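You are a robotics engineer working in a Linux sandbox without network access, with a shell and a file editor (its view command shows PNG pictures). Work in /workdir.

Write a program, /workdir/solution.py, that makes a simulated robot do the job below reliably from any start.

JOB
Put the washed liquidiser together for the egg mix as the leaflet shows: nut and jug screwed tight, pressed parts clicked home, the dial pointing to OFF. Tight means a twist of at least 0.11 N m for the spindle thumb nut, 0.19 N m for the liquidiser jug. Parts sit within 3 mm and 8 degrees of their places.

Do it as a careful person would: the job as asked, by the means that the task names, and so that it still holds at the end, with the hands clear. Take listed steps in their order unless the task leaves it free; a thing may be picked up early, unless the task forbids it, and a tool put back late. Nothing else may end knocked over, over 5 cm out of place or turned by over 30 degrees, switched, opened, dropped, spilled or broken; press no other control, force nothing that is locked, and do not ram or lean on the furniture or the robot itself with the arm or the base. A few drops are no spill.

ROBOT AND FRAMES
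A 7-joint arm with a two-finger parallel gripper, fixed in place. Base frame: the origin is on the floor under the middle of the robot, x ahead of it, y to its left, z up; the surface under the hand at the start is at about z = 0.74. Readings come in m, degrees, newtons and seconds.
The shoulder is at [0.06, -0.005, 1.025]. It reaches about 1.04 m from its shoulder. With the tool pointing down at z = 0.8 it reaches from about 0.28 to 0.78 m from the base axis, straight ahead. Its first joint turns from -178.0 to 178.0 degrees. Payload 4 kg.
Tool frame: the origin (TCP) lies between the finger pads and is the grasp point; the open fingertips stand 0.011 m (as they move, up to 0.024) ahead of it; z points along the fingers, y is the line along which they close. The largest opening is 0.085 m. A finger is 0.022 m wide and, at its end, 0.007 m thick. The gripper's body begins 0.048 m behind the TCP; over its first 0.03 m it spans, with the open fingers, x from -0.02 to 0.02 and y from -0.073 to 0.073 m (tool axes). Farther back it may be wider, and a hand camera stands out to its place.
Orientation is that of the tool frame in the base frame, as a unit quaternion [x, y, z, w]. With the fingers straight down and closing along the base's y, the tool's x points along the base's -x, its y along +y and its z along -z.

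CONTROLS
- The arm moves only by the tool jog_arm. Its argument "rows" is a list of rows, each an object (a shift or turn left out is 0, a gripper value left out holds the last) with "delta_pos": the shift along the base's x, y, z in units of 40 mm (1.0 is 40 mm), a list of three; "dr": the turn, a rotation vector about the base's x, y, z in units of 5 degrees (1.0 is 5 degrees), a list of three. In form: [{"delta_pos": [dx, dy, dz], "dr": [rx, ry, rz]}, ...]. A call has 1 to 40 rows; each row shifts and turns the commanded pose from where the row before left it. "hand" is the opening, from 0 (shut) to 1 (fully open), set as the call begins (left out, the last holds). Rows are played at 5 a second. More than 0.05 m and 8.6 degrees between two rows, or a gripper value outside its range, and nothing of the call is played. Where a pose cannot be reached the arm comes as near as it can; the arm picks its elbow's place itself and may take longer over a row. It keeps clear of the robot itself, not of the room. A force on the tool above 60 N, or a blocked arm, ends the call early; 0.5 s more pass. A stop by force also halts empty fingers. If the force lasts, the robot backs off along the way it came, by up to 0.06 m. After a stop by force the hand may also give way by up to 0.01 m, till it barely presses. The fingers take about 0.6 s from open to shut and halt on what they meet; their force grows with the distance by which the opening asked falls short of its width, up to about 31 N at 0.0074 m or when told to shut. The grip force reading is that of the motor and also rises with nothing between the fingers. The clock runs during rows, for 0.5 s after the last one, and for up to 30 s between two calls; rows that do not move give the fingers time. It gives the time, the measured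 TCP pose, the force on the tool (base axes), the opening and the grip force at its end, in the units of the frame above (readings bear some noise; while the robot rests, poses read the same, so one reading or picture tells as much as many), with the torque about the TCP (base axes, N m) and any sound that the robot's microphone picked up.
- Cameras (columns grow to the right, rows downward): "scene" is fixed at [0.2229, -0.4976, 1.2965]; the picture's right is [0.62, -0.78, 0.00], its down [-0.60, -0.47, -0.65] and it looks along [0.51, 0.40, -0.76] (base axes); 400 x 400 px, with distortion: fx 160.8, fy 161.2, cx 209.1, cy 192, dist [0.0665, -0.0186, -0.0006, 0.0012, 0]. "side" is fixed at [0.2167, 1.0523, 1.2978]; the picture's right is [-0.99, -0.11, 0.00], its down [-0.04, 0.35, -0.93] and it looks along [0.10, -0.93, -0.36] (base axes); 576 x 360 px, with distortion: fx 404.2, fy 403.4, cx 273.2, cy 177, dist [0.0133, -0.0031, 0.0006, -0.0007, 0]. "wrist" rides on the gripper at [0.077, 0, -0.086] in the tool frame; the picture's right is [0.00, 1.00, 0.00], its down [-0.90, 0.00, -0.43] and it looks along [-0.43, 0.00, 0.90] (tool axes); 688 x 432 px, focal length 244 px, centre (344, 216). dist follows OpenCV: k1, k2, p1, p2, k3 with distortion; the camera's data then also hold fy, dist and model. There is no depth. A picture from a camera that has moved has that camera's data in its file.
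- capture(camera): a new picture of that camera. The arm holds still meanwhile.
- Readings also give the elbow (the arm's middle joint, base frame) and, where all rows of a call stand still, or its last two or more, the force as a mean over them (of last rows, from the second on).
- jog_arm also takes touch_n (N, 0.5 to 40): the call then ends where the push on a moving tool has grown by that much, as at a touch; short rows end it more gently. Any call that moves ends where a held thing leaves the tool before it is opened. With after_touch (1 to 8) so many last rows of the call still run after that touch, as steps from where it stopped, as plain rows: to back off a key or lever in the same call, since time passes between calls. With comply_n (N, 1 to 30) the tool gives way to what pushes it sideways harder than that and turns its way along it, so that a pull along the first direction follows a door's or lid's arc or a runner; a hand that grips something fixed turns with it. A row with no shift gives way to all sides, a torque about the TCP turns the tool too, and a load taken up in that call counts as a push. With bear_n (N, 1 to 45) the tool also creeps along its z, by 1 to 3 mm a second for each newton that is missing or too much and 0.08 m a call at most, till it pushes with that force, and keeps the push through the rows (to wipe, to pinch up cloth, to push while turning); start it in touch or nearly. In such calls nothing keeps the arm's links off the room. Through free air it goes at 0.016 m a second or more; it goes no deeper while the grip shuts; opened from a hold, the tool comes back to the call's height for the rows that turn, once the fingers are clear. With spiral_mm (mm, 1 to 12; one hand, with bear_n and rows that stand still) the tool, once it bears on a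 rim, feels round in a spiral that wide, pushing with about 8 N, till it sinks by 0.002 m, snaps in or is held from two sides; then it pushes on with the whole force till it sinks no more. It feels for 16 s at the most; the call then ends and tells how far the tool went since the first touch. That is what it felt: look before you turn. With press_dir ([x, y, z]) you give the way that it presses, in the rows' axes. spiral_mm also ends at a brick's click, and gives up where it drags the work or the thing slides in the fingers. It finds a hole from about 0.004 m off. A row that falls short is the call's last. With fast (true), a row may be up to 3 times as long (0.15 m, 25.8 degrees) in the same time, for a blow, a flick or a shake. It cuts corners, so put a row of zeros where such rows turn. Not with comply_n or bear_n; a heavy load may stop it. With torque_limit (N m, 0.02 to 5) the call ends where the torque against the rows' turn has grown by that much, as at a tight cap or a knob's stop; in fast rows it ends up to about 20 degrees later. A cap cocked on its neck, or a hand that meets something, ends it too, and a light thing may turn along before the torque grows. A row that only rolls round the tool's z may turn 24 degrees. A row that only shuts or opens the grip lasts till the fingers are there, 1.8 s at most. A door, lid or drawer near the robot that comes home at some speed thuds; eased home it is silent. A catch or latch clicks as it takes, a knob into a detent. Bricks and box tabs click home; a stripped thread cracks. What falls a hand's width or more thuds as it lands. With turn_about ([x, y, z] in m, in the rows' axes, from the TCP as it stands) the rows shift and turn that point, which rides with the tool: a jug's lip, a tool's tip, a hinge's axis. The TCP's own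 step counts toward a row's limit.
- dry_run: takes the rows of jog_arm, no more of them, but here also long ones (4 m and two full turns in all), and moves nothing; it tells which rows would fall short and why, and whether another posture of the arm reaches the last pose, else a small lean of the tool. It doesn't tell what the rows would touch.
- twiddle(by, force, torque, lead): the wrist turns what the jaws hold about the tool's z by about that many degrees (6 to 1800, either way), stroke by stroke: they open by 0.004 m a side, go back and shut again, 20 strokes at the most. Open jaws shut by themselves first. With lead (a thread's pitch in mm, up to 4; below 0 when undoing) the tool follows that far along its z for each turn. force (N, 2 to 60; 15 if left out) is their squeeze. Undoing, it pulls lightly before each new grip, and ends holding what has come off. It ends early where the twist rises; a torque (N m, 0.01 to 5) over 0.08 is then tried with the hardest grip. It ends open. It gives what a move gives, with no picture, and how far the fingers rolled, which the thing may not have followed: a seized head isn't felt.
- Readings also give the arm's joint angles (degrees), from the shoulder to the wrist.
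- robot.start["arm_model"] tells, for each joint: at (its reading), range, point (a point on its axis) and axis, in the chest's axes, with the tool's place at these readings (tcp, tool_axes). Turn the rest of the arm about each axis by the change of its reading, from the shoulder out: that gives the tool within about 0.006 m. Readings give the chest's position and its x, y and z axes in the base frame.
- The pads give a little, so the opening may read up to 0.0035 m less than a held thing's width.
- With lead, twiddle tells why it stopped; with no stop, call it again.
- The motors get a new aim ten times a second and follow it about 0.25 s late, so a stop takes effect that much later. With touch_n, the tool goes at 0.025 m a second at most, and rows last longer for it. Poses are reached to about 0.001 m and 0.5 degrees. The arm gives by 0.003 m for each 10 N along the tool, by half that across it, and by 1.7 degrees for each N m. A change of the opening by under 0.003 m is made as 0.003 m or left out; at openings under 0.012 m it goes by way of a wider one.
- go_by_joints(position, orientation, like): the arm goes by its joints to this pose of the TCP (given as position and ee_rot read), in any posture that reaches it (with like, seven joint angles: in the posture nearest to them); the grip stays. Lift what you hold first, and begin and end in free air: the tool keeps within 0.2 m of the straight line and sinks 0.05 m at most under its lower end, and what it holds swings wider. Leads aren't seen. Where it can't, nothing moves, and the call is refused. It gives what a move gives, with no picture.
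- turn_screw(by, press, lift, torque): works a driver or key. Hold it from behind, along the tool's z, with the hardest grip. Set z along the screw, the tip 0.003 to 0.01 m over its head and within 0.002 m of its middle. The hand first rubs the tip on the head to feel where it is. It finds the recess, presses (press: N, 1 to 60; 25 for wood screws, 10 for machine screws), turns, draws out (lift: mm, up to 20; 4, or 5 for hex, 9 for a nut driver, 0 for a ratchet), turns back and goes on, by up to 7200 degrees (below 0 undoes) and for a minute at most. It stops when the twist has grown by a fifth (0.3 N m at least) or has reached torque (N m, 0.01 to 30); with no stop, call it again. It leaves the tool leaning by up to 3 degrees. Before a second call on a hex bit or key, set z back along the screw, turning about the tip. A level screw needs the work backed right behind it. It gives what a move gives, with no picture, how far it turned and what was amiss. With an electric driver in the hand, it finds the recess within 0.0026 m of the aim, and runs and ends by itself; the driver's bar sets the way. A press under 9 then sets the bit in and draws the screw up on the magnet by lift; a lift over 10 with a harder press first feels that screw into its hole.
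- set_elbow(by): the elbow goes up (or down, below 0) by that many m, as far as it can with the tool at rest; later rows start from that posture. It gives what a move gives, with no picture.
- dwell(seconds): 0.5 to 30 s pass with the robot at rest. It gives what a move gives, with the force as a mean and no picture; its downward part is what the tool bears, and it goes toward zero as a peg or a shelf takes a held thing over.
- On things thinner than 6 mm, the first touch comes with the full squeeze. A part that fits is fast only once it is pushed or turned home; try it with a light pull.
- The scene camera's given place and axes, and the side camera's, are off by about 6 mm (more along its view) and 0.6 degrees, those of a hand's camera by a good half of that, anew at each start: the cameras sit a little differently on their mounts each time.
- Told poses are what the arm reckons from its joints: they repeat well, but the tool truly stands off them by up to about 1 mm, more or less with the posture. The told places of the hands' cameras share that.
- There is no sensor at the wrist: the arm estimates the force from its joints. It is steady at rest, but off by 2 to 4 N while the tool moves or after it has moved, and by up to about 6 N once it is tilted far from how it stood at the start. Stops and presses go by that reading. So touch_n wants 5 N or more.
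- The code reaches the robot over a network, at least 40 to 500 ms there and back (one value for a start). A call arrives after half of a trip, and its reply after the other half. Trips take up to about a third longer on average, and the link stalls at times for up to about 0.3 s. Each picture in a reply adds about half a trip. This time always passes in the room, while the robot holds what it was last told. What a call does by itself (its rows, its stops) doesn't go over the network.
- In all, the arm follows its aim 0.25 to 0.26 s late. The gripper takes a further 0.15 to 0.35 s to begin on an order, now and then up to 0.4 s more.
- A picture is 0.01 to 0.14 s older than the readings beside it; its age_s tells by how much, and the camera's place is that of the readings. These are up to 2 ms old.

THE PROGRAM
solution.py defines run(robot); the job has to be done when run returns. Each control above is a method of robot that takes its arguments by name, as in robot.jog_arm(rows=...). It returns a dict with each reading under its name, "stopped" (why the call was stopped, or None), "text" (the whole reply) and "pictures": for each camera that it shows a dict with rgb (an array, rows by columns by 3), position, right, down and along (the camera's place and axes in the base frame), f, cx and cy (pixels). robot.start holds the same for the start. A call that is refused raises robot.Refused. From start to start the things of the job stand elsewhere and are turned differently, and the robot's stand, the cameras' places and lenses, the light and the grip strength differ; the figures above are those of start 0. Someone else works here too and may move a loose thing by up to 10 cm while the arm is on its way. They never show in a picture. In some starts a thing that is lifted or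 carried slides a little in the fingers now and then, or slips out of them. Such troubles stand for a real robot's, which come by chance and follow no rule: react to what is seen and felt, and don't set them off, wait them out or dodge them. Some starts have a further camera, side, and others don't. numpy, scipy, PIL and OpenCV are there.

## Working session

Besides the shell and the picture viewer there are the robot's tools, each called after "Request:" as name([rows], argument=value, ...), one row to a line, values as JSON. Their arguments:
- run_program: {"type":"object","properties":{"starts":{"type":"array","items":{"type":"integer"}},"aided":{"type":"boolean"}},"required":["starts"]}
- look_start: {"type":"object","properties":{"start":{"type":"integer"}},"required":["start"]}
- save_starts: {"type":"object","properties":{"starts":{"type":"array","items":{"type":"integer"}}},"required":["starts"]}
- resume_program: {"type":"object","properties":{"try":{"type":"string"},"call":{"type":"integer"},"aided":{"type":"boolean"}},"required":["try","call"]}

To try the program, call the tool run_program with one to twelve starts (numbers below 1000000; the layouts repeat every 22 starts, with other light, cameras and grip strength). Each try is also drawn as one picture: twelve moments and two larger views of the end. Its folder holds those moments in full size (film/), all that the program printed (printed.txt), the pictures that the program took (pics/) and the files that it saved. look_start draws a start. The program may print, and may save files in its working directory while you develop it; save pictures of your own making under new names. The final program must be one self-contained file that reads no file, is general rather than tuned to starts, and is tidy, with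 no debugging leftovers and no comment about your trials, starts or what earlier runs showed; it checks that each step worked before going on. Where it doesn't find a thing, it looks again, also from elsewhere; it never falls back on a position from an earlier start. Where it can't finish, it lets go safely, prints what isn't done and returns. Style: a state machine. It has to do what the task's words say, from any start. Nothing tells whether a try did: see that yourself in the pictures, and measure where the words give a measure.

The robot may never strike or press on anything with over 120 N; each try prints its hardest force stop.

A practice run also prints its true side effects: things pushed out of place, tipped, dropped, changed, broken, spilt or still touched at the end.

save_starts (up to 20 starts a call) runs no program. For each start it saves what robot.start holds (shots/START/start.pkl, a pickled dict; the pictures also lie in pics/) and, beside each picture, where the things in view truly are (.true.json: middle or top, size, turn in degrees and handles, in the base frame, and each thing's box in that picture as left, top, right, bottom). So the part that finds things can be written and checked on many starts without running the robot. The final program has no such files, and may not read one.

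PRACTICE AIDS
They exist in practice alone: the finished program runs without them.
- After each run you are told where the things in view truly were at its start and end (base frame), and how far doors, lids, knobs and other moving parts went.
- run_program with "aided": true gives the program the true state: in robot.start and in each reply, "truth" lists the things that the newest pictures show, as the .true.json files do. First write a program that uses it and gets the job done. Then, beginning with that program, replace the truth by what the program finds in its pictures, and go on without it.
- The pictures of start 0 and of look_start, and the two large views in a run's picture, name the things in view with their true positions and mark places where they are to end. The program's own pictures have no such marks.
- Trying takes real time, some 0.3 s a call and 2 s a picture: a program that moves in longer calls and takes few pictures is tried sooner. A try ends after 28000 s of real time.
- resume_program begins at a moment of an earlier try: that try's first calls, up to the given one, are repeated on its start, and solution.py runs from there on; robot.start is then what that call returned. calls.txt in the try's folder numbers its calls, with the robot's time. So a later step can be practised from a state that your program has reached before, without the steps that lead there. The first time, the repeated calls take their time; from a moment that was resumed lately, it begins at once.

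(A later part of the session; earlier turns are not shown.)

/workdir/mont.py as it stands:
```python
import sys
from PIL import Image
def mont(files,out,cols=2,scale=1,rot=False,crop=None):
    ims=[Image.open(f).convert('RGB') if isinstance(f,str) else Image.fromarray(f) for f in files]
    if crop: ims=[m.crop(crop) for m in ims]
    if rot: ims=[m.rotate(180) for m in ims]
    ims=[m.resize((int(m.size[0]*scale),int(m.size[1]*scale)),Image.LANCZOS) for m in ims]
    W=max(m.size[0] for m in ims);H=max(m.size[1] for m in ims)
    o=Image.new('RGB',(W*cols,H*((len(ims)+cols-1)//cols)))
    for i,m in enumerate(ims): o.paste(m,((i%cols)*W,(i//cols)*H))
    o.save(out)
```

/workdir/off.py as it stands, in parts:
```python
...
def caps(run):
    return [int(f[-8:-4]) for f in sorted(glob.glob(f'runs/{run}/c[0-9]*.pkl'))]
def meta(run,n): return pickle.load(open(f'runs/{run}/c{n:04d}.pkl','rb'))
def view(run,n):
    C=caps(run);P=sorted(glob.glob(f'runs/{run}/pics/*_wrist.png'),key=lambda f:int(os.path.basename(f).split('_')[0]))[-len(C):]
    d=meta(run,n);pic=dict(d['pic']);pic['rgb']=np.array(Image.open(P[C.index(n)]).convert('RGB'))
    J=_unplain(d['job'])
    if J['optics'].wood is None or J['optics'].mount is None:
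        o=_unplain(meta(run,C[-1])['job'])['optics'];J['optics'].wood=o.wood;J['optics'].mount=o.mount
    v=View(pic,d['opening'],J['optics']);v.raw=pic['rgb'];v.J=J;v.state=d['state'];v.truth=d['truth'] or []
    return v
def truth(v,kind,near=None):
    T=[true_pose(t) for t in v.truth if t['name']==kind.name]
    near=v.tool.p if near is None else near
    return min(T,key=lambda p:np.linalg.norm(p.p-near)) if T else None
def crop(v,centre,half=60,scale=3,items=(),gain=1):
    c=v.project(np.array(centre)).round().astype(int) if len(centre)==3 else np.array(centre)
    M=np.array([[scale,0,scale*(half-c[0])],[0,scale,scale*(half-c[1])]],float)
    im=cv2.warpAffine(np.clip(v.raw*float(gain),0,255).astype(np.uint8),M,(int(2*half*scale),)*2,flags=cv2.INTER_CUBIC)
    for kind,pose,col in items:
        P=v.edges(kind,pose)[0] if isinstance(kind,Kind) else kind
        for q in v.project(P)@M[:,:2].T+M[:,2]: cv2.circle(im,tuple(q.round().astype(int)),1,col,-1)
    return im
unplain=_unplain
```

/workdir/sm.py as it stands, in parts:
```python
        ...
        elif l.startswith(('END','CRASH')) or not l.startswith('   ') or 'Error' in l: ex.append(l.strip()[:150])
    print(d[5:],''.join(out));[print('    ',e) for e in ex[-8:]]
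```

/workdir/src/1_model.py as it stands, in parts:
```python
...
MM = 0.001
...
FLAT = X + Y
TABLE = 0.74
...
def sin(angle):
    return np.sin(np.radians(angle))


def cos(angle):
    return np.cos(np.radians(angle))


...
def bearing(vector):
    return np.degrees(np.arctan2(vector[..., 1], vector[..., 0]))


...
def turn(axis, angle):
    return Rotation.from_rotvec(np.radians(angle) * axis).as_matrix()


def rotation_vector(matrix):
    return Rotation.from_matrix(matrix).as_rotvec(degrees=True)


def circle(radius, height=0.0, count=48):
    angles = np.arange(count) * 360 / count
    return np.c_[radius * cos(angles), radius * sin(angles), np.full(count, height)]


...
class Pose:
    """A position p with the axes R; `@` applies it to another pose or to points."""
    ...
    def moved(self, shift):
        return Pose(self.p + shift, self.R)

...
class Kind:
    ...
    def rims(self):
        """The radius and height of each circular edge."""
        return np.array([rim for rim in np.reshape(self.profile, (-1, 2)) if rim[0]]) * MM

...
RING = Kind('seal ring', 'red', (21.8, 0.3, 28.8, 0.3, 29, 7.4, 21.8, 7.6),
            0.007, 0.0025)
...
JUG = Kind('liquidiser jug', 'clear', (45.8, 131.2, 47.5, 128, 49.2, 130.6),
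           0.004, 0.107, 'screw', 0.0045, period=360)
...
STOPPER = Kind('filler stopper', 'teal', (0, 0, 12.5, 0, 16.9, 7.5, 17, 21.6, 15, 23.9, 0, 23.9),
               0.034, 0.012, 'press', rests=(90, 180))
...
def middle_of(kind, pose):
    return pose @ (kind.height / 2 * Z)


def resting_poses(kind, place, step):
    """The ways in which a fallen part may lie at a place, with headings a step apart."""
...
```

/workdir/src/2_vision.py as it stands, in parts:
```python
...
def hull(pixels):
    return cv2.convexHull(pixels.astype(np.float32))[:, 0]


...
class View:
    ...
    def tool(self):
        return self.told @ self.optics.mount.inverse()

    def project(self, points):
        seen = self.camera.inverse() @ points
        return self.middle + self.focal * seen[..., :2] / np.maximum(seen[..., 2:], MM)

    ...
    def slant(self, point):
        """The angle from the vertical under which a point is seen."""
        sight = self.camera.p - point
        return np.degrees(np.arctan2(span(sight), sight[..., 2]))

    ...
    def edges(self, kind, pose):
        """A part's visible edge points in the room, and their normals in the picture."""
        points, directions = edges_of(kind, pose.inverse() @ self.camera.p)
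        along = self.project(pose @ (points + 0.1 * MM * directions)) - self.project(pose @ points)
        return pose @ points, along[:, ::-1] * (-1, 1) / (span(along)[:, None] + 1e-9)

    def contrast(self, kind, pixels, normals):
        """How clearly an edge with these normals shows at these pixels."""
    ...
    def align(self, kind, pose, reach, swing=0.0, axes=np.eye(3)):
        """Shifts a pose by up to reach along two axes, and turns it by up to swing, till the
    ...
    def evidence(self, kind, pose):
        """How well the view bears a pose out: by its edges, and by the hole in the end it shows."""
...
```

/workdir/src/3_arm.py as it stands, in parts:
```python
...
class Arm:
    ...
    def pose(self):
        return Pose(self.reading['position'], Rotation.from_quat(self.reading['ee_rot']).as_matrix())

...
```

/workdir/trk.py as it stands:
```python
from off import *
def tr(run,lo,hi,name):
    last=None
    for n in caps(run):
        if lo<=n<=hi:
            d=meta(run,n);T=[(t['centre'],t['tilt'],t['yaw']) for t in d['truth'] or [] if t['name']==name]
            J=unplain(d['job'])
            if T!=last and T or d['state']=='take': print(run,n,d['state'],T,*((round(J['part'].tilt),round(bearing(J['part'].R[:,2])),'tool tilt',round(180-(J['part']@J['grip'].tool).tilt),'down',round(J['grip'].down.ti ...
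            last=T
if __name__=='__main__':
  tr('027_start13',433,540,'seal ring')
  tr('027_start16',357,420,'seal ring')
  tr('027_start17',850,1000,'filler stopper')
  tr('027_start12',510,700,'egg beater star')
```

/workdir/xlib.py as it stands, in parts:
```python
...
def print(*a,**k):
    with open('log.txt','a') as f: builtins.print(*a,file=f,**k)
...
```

```bash
cd /workdir && python - <<'E'
s=open('sm.py').read()
s=s.replace("    print(d[5:],''.join(out));","    o=''.join(out);o=re.sub(r' \\w+@\\d+:(la|latuip\\([^)]*\\)rc|latuir\\([^)]*\\)c)(?= |$)','.',re.sub(r'<BACK\\d+>l','l',o)) if len(sys.argv)<3 else o\n    print(d[5:],o);").replace("ex[-8:]","ex[-5:]")
open('sm.py','w').write(s)
E
python sm.py 028 | cut -c1-700
```

```text
028_start0  @0:SB.. buffer@92:lat<PUT106>latuip(0.7)rc........ nut@363:latuin(6.0)gngngnc[2194] stopper@405:lat<PUT419>la. jug@438:latuijgjgjgjrc[363]. stopper@526:latu<LOST543>ll<INSP556>at<PUT575>l<INSP589>at<PUT608>l<INSP622>atuip(0.8)rc stopper@657:<BACK657>
     END 15 None real 1996
028_start1  @0:SB. dial@64:lalatuip(1.7)rc...... ring@270:lat<PUT284>latuir(-0.4)c.. nut@371:latuin(6.2)gngngnc[2194].. jug@423:latuijgjrc[363]. stopper@494:latu<BACK510><PUT510>latuip(1.2)rc stopper@548:<BACK548>
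     . 510 jog {} t 1307.7 [0.7841, -0.2306, 0.866] the wrist leant on something, up to 65 N hardest press of base, trunk or arm so far: 63 N stops so far: 1 stopped in row 6: the arm was blocked (hand on 
     END 15 None real 1604
028_start10  @0:SB. dial@64:lat<PUT78>latuip(1.3)rc..... collar@262:lat<PUT276>lat<LOST297>latuir(-0.7)c. disc@355:latllatuir(-0.3)c star@400:lat<PUT414>latuir(0.4)c nut@449:latuin(5.6)gngngnc[2233].. jug@501:lat<PUT515>latu<LOST539>llSlSlSl<BACK610>
     . 297 jog {} t 716.2 [0.6099, -0.21, 0.7921] stopped in row 3: the held thing left the tool; the commanded pose is now the measured one
     . 539 jog {} t 1420.8 [0.3239, -0.573, 1.0452] stopped in row 5: the held thing left the tool; the commanded pose is now the measured one
     END 12 the liquidiser jug was not found real 1925
028_start18  @0:SB...... gear@225:lat<PUT239>latuip(4.6)rc.... nut@380:latuin(5.7)gngngnc[2171].. jug@432:lat<PUT446>latuijgjgjgjrc[386]. stopper@546:latu<LOST563>ll<INSP576>at<PUT595>l<INSP609>at<PUT628>l<INSP642>atuip(1.7)rc stopper@677:<BACK677>
     . 562 jog {} t 1354.0 [0.3512, -0.0798, 0.8156] out of reach, approached as far as the arm can: row 3 (row 3: joint 4 at its end (1 is at the shoulder); short by 0.0 m and 5.0 degrees)
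     END 15 None real 1899
028_start19  @0:SB......... disc@284:latui<PUT319>l<INSP333>atuir(4.7)c<SB373>llSllSllSl<BACK456>
     END 9 the frothing disc was not found real 1206
028_start2  @0:SB...... gear@207:latllatuip(-0.1)rc... star@333:lat<PUT347>latuir(0.2)c nut@382:lat<PUT396>latuin(5.6)gngngnc[2171].. jug@457:latuijgjgjgjrc[361]. stopper@545:latu<LOST561>ll<INSP574>al<INSP597>al<INSP620>al<INSP643>atui<PUT683>l<INSP697>atl<INSP721>atui<PUT761>l<INSP775>atui<PUT815>l<INSP829>atl<INSP853>atl<INSP877>a<BACK893>
     END 14 the filler stopper could not be fitted real 2265
028_start3  @0:SB........ ring@259:latllatuir(-0.7)c. star@330:lat<PUT344>latuir(-0.5)c nut@379:latuin(5.8)gngngnc[2172].. jug@431:latuijgjgjrc[359]. stopper@509:latu<LOST525>ll<INSP538>at<PUT557>l<INSP571>at<PUT590>l<INSP604>atuip(1.4)rc stopper@638:<BACK638>
     END 15 None real 1949
028_start33  @0:SB. dial@64:lat<PUT78>latuip(1.4)rc..... collar@260:lat<PUT274>latuir(0.2)c. disc@333:lat<PUT347>latuir(0.6)c. nut@408:latuin(6.4)gngngnc[2194].. jug@460:lat<PUT474>latlatlatlatlatlatlatlatlatla<BACK620>
     END 12 the liquidiser jug could not be fitted real 1728
```

```bash
cd /workdir && grep -E "fit (29[0-9]|3[0-3][0-9]) (collar|base)" runs/028_start10/log.txt; cat > t.py <<'E'
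from trk import *
tr('028_start10',290,520,'jug collar')
tr('028_start19',258,400,'seal ring')
tr('028_start19',284,400,'frothing disc')
E
python t.py;  awk '/STATE line_up ring/,/STATE put_down disc/' runs/028_start19/log.txt | sed -e 's/ j \[[^]]*\]//' | cut -c1-170 | grep -vE "go_|jog \{\} "
```

```text
   fit 295 collar 0.16 shift [-0.3  0.6] err [ 0.9 -0.4  0. ] yaw -0.1 tilt 0
   fit 305 collar 0.18 shift [0. 0.] err [ 1.  -0.8 -1. ] yaw -66.5 tilt 0
   fit 312 collar 0.17 shift [-1.   0.8] err [-0.6 -0.4 -1. ] yaw -66.9 tilt 0
   fit 319 base 0.16 shift [0.1 0.3] err [ 0.5 -0.8  0. ] yaw -0.4 tilt 0
   fit 319 collar 0.15 shift [ 1. -0.] err [ 0.1 -0.1 -0.8] yaw -71.1 tilt 0
   fit 329 base 0.30 shift [-0.1 -0.3] err [ 0.4 -1.1  0. ] yaw -0.2 tilt 0
   fit 329 collar 0.17 shift [2.6 0.3] err [ 0.6 -0.1  0.3] yaw -65.4 tilt 0
028_start10 295 take [([0.609, -0.209, 0.765], 0, 126.0)] 0 0 tool tilt 0 down 0 0.072
028_start10 305 locate [([0.611, -0.212, 0.765], 0, 130.0)]
028_start10 312 take [([0.611, -0.212, 0.765], 0, 130.0)] 0 0 tool tilt 0 down 0 0.072
028_start10 319 line_up [([0.521, -0.495, 0.888], 0, 111.0)]
028_start10 329 check [([0.523, -0.495, 0.863], 0, 112.0)]
028_start10 341 take [([0.523, -0.495, 0.863], 0, 112.0)] 0 0 tool tilt 0 down 0 0.03
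028_start10 367 take [([0.523, -0.495, 0.863], 0, 112.0)] 0 0 tool tilt 0 down 0 0.015
028_start10 386 take [([0.523, -0.495, 0.863], 0, 112.0)] 0 0 tool tilt 0 down 0 0.015
028_start10 412 take [([0.523, -0.495, 0.863], 0, 112.0)] 0 0 tool tilt 15 down 0 0.016
028_start10 435 take [([0.523, -0.495, 0.863], 0, 112.0)] 0 0 tool tilt 0 down 0 0.016
028_start10 461 take [([0.523, -0.495, 0.863], 0, 112.0)] 0 0 tool tilt 0 down 0 0.02
028_start10 491 check [([0.521, -0.493, 0.863], 0, 76.0)]
028_start10 513 take [([0.521, -0.493, 0.863], 0, 76.0)] 0 0 tool tilt 5 down 0 0.004
028_start19 258 check [([0.415, 0.352, 0.744], 0, -77.0)]
028_start19 270 take [([0.415, 0.352, 0.744], 0, -77.0)] 0 0 tool tilt 0 down 0 0.03
028_start19 277 line_up [([0.581, -0.186, 0.899], 0, -138.0)]
028_start19 284 check [([0.586, -0.184, 0.86], 30, -135.0)]
028_start19 296 take [([0.586, -0.184, 0.86], 30, -135.0)] 0 0 tool tilt 0 down 0 0.015
028_start19 333 locate [([0.584, -0.183, 0.86], 28, -136.0)]
028_start19 350 take [([0.584, -0.183, 0.86], 28, -136.0)] 0 0 tool tilt 0 down 0 0.015
028_start19 373 check [([0.586, -0.184, 0.859], 26, -131.0)]
028_start19 284 check [([0.555, 0.007, 0.746], 0, -77.0)]
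028_start19 296 take [([0.555, 0.007, 0.746], 0, -77.0)] 0 0 tool tilt 0 down 0 0.015
028_start19 303 line_up [([0.581, -0.184, 0.901], 0, -97.0)]
028_start19 333 locate [([0.541, -0.328, 0.746], 0, -139.0)]
028_start19 350 take [([0.541, -0.328, 0.746], 0, -139.0)] 0 0 tool tilt 0 down 0 0.015
028_start19 357 line_up [([0.58, -0.183, 0.901], 0, -109.0)]
028_start19 373 check [([0.582, -0.185, 0.86], 9, -104.0)]
STATE line_up ring call 272 real 727 cpu 137
     . 276 jog {'touch_n': 12} t 593.0 [0.5808, -0.1877, 0.9207] F [0.2, 1.0, 0.6] w 0.0304 0.1
   fit 277 base 0.32 shift [ 0.3 -0.1] err [ 0.1 -1.3  0. ] yaw -0.2 tilt 0
   fit 277 ring 0.17 shift [-0.3  0.4] err [ 0.3 -1.4 -0.2] yaw 0.0 tilt 0
STATE insert ring call 278 real 737 cpu 137
     . 280 jog {'touch_n': 5} t 598.8 [0.581, -0.188, 0.868] F [-1.1, -0.3, 1.7] w 0.0304 0.1 stopped in row 15: touch
STATE release ring call 280 real 742 cpu 137 touch -0.9
     . 281 jog {'hand': 0.224} t 601.6 [0.5812, -0.1876, 0.8677] F [-0.7, -0.5, 1.4] w 0.018 0.1
STATE check ring call 282 real 749 cpu 137
     . 283 jog {'hand': 1.0} t 604.6 [0.5813, -0.1883, 0.9122] F [-2.3, 0.8, -2.5] w 0.0851 0.1
   fit 284 base 0.35 shift [-0.2  0.1] err [-0.2 -1.2  0. ] yaw -0.1 tilt 0
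   fit 284 ring 0.15 shift [-1.2  2.6] err [-4.6 -2.4  3.3] yaw 0.0 tilt 30
STATE choose ring call 284 real 751 cpu 137
STATE locate disc call 284 real 751 cpu 137
     . 288 jog {'touch_n': 12} t 610.2 [0.4829, 0.0033, 0.9395] F [-1.6, -0.4, -1.7] w 0.0851 0.1
   fit 289 disc 0.21 shift [0. 0.] err [-0.3 -1.9  0. ] yaw 0.0 tilt 0
STATE approach disc call 289 real 768 cpu 142
     . 290 jog {'hand': 0.353} t 619.6 [0.4829, 0.0033, 0.9395] F [-1.5, -0.5, -1.8] w 0.0301 0.2
     . 294 jog {'touch_n': 12} t 629.5 [0.5542, 0.005, 0.7915] F [-0.8, -0.1, 0.4] w 0.0301 0.1
     . 295 jog {'touch_n': 7} t 631.4 [0.5544, 0.0049, 0.7692] F [-0.5, 0.6, 1.7] w 0.0301 0.1
STATE take disc call 295 real 786 cpu 145
   fit 296 disc 0.27 shift [-0.1  0.8] err [-0.5 -1.1  0. ] yaw 0.0 tilt 0
     . 297 jog {'hand': 0.0} t 633.0 [0.5546, 0.0048, 0.7697] F [-0.5, 0.3, 2.3] w 0.0157 39.5
STATE line_up disc call 298 real 789 cpu 145
     . 302 jog {'touch_n': 12} t 640.7 [0.5805, -0.1851, 0.9239] F [-2.4, 0.3, 0.7] w 0.0157 40.4
   fit 303 base 0.31 shift [-0.1 -0. ] err [-0.2 -1.3  0. ] yaw -0.2 tilt 0
   fit 303 disc 0.12 shift [0.1 0. ] err [ 0.2 -1.1  0.9] yaw 0.0 tilt 0
STATE insert disc call 304 real 797 cpu 145
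     . 306 jog {'touch_n': 5} t 644.1 [0.5808, -0.1846, 0.9169] F [-1.8, -0.1, -1.1] w 0.0157 40.0 stopped in row 4: touch
     . 309 jog {'touch_n': 5} t 647.1 [0.5824, -0.1851, 0.9164] F [-1.5, -0.7, -1.7] w 0.0157 39.8 stopped in row 4: touch
     . 312 jog {'touch_n': 5} t 650.1 [0.5797, -0.1842, 0.9176] F [-2.0, 0.0, 0.5] w 0.0148 40.1 stopped in row 4: touch
     . 315 jog {'touch_n': 5} t 654.6 [0.5801, -0.1863, 0.887] F [-1.6, -0.3, 1.5] w 0.0148 40.0 stopped in row 11: touch
     . 318 jog {'touch_n': 5} t 658.1 [0.5816, -0.1834, 0.9173] F [-1.5, 0.9, 0.6] w 0.0148 39.7 stopped in row 4: touch
STATE put_down disc call 319 real 816 cpu 145
```

```bash
cd /workdir && grep -E "^     \. 2(7[0-9]|8[0-3]) " runs/028_start19/log.txt | sed -e 's/ j \[[^]]*\]//' | cut -c1-150; cat > t.py <<'E'
from off import *
ims=[]
for n in (270,277,284):
    v=view('028_start19',n);t=truth(v,RING);ims.append(crop(v,t.p+.005*Z,100,1.4))
mont(ims,'v/a.png',3)
E
python t.py
```

```text
     . 271 jog {'hand': 0.353} t 582.9 [0.4169, 0.3501, 0.7659] F [-0.4, 0.6, 1.1] w 0.0304 0.1
     . 272 jog {} t 584.1 [0.4166, 0.3497, 0.7961] F [-1.4, 0.5, -1.7] w 0.0304 0.0
     . 273 jog {} t 586.1 [0.4162, 0.3503, 0.9429] F [-0.5, 0.2, -1.2] w 0.0304 0.1
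     . 274 go_ {} t 589.7 [0.5302, -0.1702, 0.9425] F [0.6, 1.5, -1.6] w 0.0304 0.0
     . 275 jog {} t 591.5 [0.581, -0.1871, 0.9429] F [-0.5, 1.1, -0.7] w 0.0304 0.1
     . 276 jog {'touch_n': 12} t 593.0 [0.5808, -0.1877, 0.9207] F [0.2, 1.0, 0.6] w 0.0304 0.1
     . 278 jog {} t 594.1 [0.5809, -0.1878, 0.9211] F [0.2, 1.0, 0.5] w 0.0304 0.0
     . 279 jog {} t 594.9 [0.5808, -0.1878, 0.921] F [0.2, 1.0, 0.6] w 0.0304 0.0
     . 280 jog {'touch_n': 5} t 598.8 [0.581, -0.188, 0.868] F [-1.1, -0.3, 1.7] w 0.0304 0.1 stopped in row 15: touch
     . 281 jog {'hand': 0.224} t 601.6 [0.5812, -0.1876, 0.8677] F [-0.7, -0.5, 1.4] w 0.018 0.1
     . 282 jog {} t 602.8 [0.5811, -0.1882, 0.9124] F [-2.1, 0.9, -2.8] w 0.018 0.1
     . 283 jog {'hand': 1.0} t 604.6 [0.5813, -0.1883, 0.9122] F [-2.3, 0.8, -2.5] w 0.0851 0.1
```

View /workdir/v/a.png

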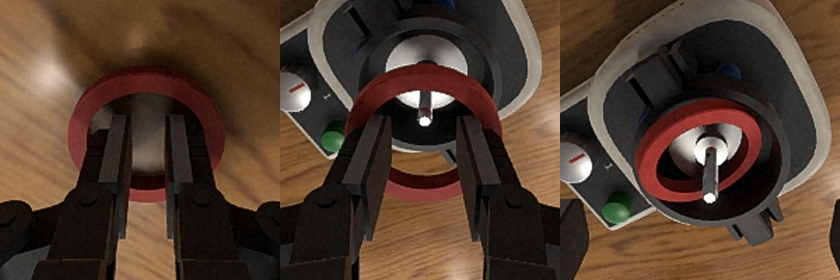

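```bash
cd /workdir && awk '/STATE put_down jug/,/call 50[0-9] /' runs/028_start33/log.txt | sed -e 's/ j \[[^]]*\]//' | cut -c1-170 | grep -vE "go_|jog \{\} " | tail -11; grep -E "fit (46|47). jug" runs/028_start33/log.txt; cat > t.py <<'E'
from trk import *
tr('028_start2',560,760,'filler stopper')
ims=[]
for run,k,ns in (('028_start33',JUG,[n for n in caps('028_start33') if 480<n<500]),('028_start2',STOPPER,[n for n in caps('028_start2') if 573<n<590])):
  for n in ns:
    v=view(run,n);t=truth(v,k);ims.append(crop(v,t.p+k.height*Z,*((150,.75) if k is JUG else (56,2))));print(n,v.state)
mont(ims,'v/a.png',5)
E
python t.py; awk '/STATE approach stopper call 58/,/call 59[0-9] /' runs/028_start2/log.txt | sed -e 's/ j \[[^]]*\]//' | cut -c1-170 | grep -vE "go_|jog \{\} "
```

```text
STATE approach jug call 488 real 1434 cpu 202 turned 0
     . 489 jog {'hand': 0.306} t 1236.2 [0.2231, -0.3953, 0.9394] F [-2.8, -0.4, 0.1] w 0.0264 0.1
     . 493 jog {'touch_n': 12} t 1246.6 [0.2669, -0.5017, 0.9107] F [-0.3, -1.2, -0.2] w 0.0264 0.0
     . 494 jog {'touch_n': 7} t 1249.3 [0.2671, -0.502, 0.8715] F [-1.5, -1.5, -1.2] w 0.0264 0.1
STATE take jug call 494 real 1450 cpu 206 turned 0
   fit 495 jug 0.12 shift [ 2.8 -0.8] err [0.1 0.2 0. ] yaw 1.0 tilt 0
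STATE locate jug call 495 real 1451 cpu 207 turned 0
     . 497 jog {'hand': 1.0} t 1253.4 [0.2668, -0.5017, 0.9394] F [-2.3, -0.5, -0.1] w 0.0852 0.0
     . 501 jog {'touch_n': 12} t 1262.8 [0.2215, -0.3945, 0.94] F [-1.3, -0.8, -0.1] w 0.0852 0.1
   fit 502 jug 0.21 shift [-0.   0.1] err [0.9 3.1 0. ] yaw 1.0 tilt 0
STATE approach jug call 502 real 1463 cpu 210 turned 0
   fit 465 jug 0.17 shift [ 0.  -0.1] err [1.  4.1 0. ] yaw 9.0 tilt 0
   fit 472 jug 0.12 shift [ 0.9 -2.1] err [2.1 1.9 0. ] yaw 9.0 tilt 0
028_start2 569 locate [([0.838, -0.125, 0.752], 180, -26.0)]
028_start2 660 take [([0.838, -0.125, 0.752], 180, -26.0)] 0 0 tool tilt 15 down 0 0.034
028_start2 667 line_up [([0.674, -0.179, 1.025], 180, -33.0)]
028_start2 697 locate [([0.588, -0.04, 0.752], 180, -26.0)]
028_start2 714 take [([0.588, -0.04, 0.752], 180, -26.0)] 0 0 tool tilt 0 down 0 0.034
028_start2 738 take [([0.588, -0.04, 0.752], 180, -26.0)] 0 0 tool tilt 0 down 0 0.034
028_start2 745 line_up [([0.673, -0.18, 1.025], 180, -44.0)]
488 locate
495 take
574 locate
579 inspect
584 inspect
STATE approach stopper call 584 real 1694 cpu 222
     . 585 jog {'hand': np.float64(0.612)} t 1624.3 [0.8597, -0.1377, 0.7984] F [0.0, -0.4, 1.2] w 0.0525 0.0
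     . 589 jog {'touch_n': 12} t 1650.0 [0.8324, -0.1164, 0.7935] F [0.0, -1.4, 2.2] w 0.0525 0.0
     . 590 jog {'touch_n': 7} t 1651.5 [0.8331, -0.1159, 0.792] F [1.1, -0.3, 1.0] w 0.0525 0.1 stopped in row 3: touch
STATE locate stopper call 590 real 1714 cpu 225
```

View /workdir/v/a.png

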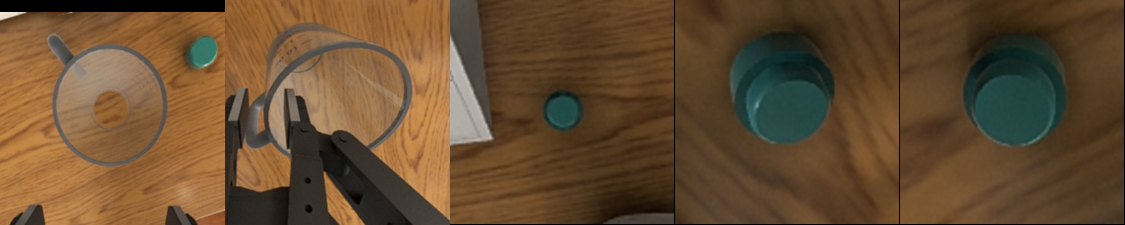

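```bash
cd /workdir && python ev.py 028_start33 | grep locate | cut -c1-90; cat > t.py <<'E'
from off import *
v=view('028_start33',488);t=truth(v,JUG);print(v.optics.error.p,rotation_vector(v.optics.error.R))
ax=turn(Z,bearing(v.tool.R[:,1])+90)
for dz in (-.003,0,.003): print([round(float(v.align(JUG,t.moved(ax[:,1]*d*MM+dz*Z),(.003,0),0,ax).score),2) for d in range(-4,7)])
V=[view('028_start2',n) for n in (579,584)];J=V[0].J
place=middle_of(STOPPER,J['part'])*FLAT+TABLE*Z;print(place,J['part'].tilt)
ims=[]
for g in resting_poses(STOPPER,place,360):
    A=[v.align(STOPPER,g,.007) for v in V];print(round(g.tilt),[(a.pose.p,round(a.score,2),round(v.evidence(STOPPER,a.pose),1)) for a,v in zip(A,V)])
    if g.tilt%180<1: ims+=[crop(v,place+.02*Z,45,3,[(STOPPER,a.pose,(255,255,0))],2) for a,v in zip(A[:1],V)]
ims.append(crop(v,t.p+JUG.height*Z,90,1.5,[(JUG,t,(255,255,0))]))
mont(ims,'v/a.png',4)
E
python t.py
```

```text
button  locate    1 score 0.24..0.24 neg 0.04 x -1.2±0.0 y 2.0±0.0  
dial    locate    2 score 0.31..0.32 neg 0.02 x -0.8±0.0 y 2.5±0.9 yaw 1.8..1.8 
buffer  locate    4 score 0.30..0.31 neg 0.02 x -0.7±0.3 y 3.1±0.5  
gear    locate    1 score 0.15..0.15 neg 0.04 x -1.0±0.0 y 2.7±0.0  
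collar  locate    2 score 0.19..0.19 neg 0.01 x 0.7±0.1 y 2.1±0.5 yaw 0.6..1.0 
ring    locate    1 score 0.21..0.21 neg 0.01 x -0.3±0.0 y 2.0±0.0  
disc    locate    2 score 0.16..0.17 neg 0.01 x 0.7±0.3 y 1.8±0.1  
star    locate    1 score 0.20..0.20 neg 0.06 x 0.4±0.0 y 1.8±0.0 yaw 0.6..0.6 
nut     locate    1 score 0.27..0.27 neg 0.03 x -0.3±0.0 y 2.5±0.0  
stopper locate    1 score 0.28..0.28 neg 0.02 x -0.7±0.0 y 1.9±0.0  
lid     locate    1 score 0.21..0.21 neg 0.01 x -0.6±0.0 y 1.3±0.0  
jug     locate   11 score 0.18..0.21 neg 0.01 x 0.9±0.1 y 3.1±0.4  
[ 0.003 -0.003 -0.007] [-0.178  0.518 -1.272]
[0.05, 0.07, 0.09, 0.1, 0.12, 0.14, 0.14, 0.16, 0.15, 0.12, 0.11]
[0.05, 0.07, 0.09, 0.11, 0.12, 0.12, 0.19, 0.21, 0.15, 0.12, 0.11]
[0.05, 0.07, 0.09, 0.11, 0.12, 0.14, 0.17, 0.18, 0.15, 0.12, 0.1]
[ 0.839 -0.125  0.74 ] 0.0
0 [(array([ 0.84 , -0.123,  0.74 ]), np.float64(0.2), np.float64(11.3)), (array([ 0.841, -0.127,  0.74 ]), np.float64(0.19), np.float64(10.5))]
90 [(array([ 0.828, -0.121,  0.757]), np.float64(0.05), np.float64(-3.3)), (array([ 0.828, -0.128,  0.757]), np.float64(0.08), np.float64(1.3))]
180 [(array([ 0.839, -0.126,  0.764]), np.float64(0.22), np.float64(9.9)), (array([ 0.838, -0.126,  0.764]), np.float64(0.22), np.float64(10.9))]
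```

View /workdir/v/a.png

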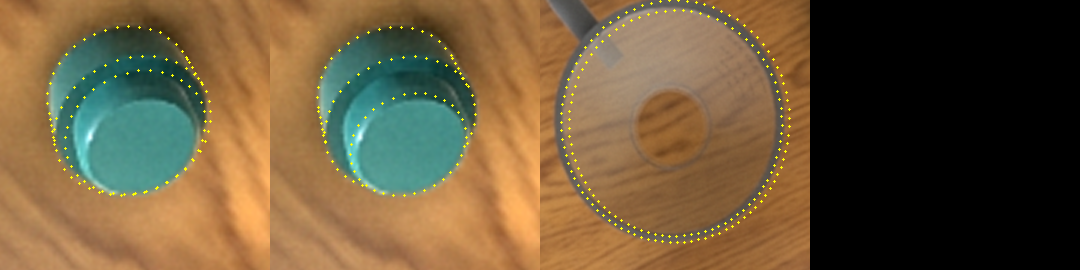

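```bash
cd /workdir && cat > t.py <<'E'
from off import *
import dataclasses
V=[view('028_start2',n) for n in (579,584)]+[view('028_start2',n) for n in caps('028_start2') if 698<n<712]
def sc(p):
    k=dataclasses.replace(STOPPER,profile=(0,0,p[0],0,p[1],p[2],p[1],p[3],p[4],p[3],17,21.6,15,23.9,0,23.9));o=[]
    for v in V:
        t=truth(v,STOPPER);g=resting_poses(k,t.p*FLAT+TABLE*Z,360)[-1];o.append(v.align(k,g,.003).score)
    return np.mean(o)
p=np.array([11,13,2,8,17.])
for it in range(2):
  for i in range(5):
    d=max(np.arange(-1,1.1,.25),key=lambda d:sc(p+d*np.eye(5)[i]));p[i]+=d
print(p,sc(p))
for run in sorted(glob.glob('runs/02[5-8]*')):
    run=run[5:];o=unplain(meta(run,caps(run)[-1])['job'])['optics'];print(run,(o.error.p*1000).round(1),rotation_vector(o.error.R).round(2))
E
python t.py
```

```text
[11.5  13.5   2.    8.25 17.  ] 0.20855057535538762
025_start11 [-0.4 -0.9 -2.7] [-0.26  0.62 -0.58]
025_start21 [ 2.3  4.7 -3.2] [-0.1  -0.22  0.41]
025_start4 [-3.8  3.1 -6. ] [-0.3  -0.16  0.43]
025_start9 [ 2.2 -2.6  3.6] [-0.08 -0.44  0.67]
026_start5 [-3.3 -3.1  3.6] [ 0.23 -0.12  0.42]
026_start6 [ 0.2 -0.6  2.4] [-0.03 -0.01  0.6 ]
026_start7 [ 1.8  3.6 -4.7] [-0.01  0.67 -0.52]
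026_start8 [0.7 0.7 0.6] [-0.09 -0.04 -0.35]
027_start12 [-4.3 -2.4  5.3] [ 0.33  0.09 -0.28]
027_start13 [-6.2 -0.9 -1.5] [0.29 0.24 0.01]
027_start16 [ 1.9 -0.3  1. ] [-0.17 -0.63  1.17]
027_start17 [-1.4  0.2  3. ] [ 0.05  0.1  -0.58]
028_start0 [-2.1  0.2  5. ] [ 0.09 -0.09  0.32]
028_start1 [ 1.2 -0.1  0.1] [-0.29 -0.25  0.27]
028_start10 [ 1.  -0.5  1.5] [ 0.34 -0.16  0.39]
028_start18 [ 2.7  2.3 -0.6] [-0.51 -0.61  0.68]
028_start19 [ 2.6 -0.7  2.8] [ 0.15 -0.33  0.45]
028_start2 [-1.9 -2.3 -2.6] [-0.25 -0.02  0.08]
028_start3 [-1.2 -3.6 -4.9] [-0.01 -0.17  0.12]
028_start33 [ 2.8 -2.6 -6.6] [-0.18  0.52 -1.27]
```

```bash
cd /workdir && cat > t.py <<'E'
from off import *
ims=[]
for run,lo in (('028_start10',539),('027_start13',854)):
  c=[]
  for n in caps(run):
    if n>lo:
        T=[t for t in meta(run,n)['truth'] if t['name']==JUG.name]
        if not T: continue
        v=view(run,n);p=np.array(T[0]['centre']);px=v.project(p)
        if 60<px[0]<628 and 40<px[1]<260: c.append((n,v.state,round(v.slant(p)),v,p))
  print(T or '',[x[:3] for x in c])
  ims+=[crop(v,p,70,1.7,gain=1.3) for *_,v,p in c[:4]]
print([t for n in caps('028_start10')[-12:] for t in meta('028_start10',n)['truth'] if t['name']==JUG.name][:1])
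mont(ims,'v/a.png',4)
E
python t.py
```

```text
[{'name': 'liquidiser jug', 'centre': [0.294, -0.547, 0.775], 'size': [0.134, 0.098, 0.132], 'yaw': 37.0, 'tilt': 86, 'foot_top_z': [0.693, 0.856]}] [(547, 'locate', 8), (550, 'survey', 19), (552, 'survey', 35), (571, 'survey', 33), (573, 'survey', 20), (575, 'survey', 38), (592, 'survey', 24), (594, 'survey', 26), (596, 'survey', 45)]
[{'name': 'liquidiser jug', 'centre': [0.153, -0.471, 0.776], 'size': [0.134, 0.098, 0.132], 'yaw': 35.0, 'tilt': 74, 'foot_top_z': [0.683, 0.87]}] [(870, 'survey', 14), (872, 'survey', 38), (891, 'survey', 15), (893, 'survey', 18), (895, 'survey', 40), (912, 'survey', 5), (914, 'survey', 29)]
[{'name': 'liquidiser jug', 'centre': [0.294, -0.547, 0.775], 'size': [0.134, 0.098, 0.132], 'yaw': 37.0, 'tilt': 86, 'foot_top_z': [0.693, 0.856]}]
```

View /workdir/v/a.png

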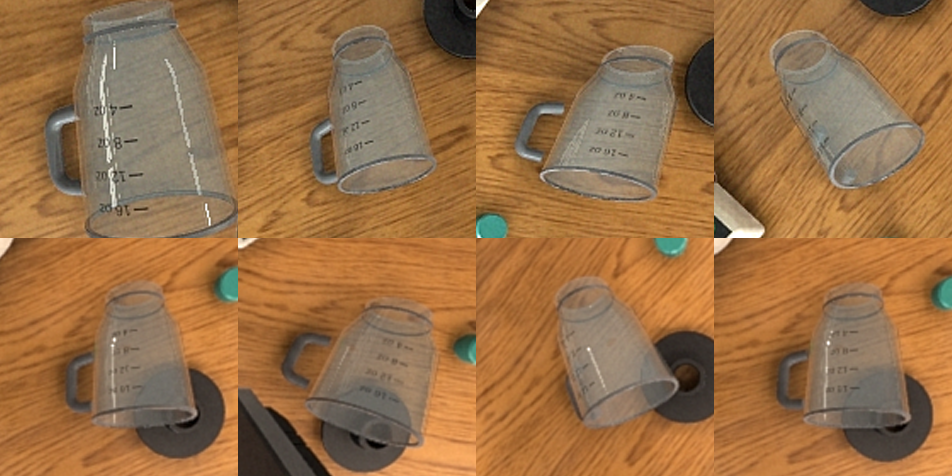

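```bash
cd /workdir
cat > t.py <<'E'
from off import *
import dataclasses
from scipy.optimize import minimize
V=[view('028_start10',n) for n in (547,550,552,571,592)]
def K(p): return dataclasses.replace(JUG,profile=(p[0],0,p[0],p[1],p[2],p[1]+1,p[3],p[4],47.5,128,49.2,130.6,45.8,131.2))
def P(x): return Pose((x[0],x[1],x[2]),turn(Z,x[3])@turn(Y,x[4]))
def sil(v,k,pose):
    m=np.zeros(v.rgb.shape[:2],np.uint8)
    for a,b in zip(k.rims,k.rims[1:]): cv2.fillConvexPoly(m,(hull(v.project(pose@np.vstack([circle(*a),circle(*b)])))*16).astype(np.int32),255,cv2.LINE_AA,4)
    return m/255
def f(x):
    k=K(x[5:]);pose=P(np.r_[x[:3]/1000,x[3:5]]);s=0
    for v in V:
        s+=(sil(v,k,pose)*(np.clip(v.greyness,0,.4)-.2)).sum()/3000
        pts,n=v.edges(JUG,pose);s+=v.contrast(JUG,v.project(pts),n).mean()
    return -s
best=min((np.r_[300-65*cos(h),-560-65*sin(h),776,h,86,27,14,29,39,42] for h in range(90,160,10)),key=f)
r=minimize(f,best,method='Powell',options=dict(maxfev=900,xtol=.05));print(r.x,r.fun)
k=K(r.x[5:]);pose=P(np.r_[r.x[:3]/1000,r.x[3:5]])
mont([crop(v,pose@(.065*Z),90/z,1.6*z,[(pose@np.vstack([circle(*a) for a in k.rims]),None,(255,255,0))],1.3) for v,z in zip(V[:3],(1,1.5,1.5))],'v/a.png',3)
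E
time python t.py
```

```text
[ 316.713 -609.551  775.853  124.238   84.275   31.43    27.292   36.148   41.416   42.737] -2.727896565622423
real	0m18.597s
user	0m18.555s
sys	0m0.240s
```

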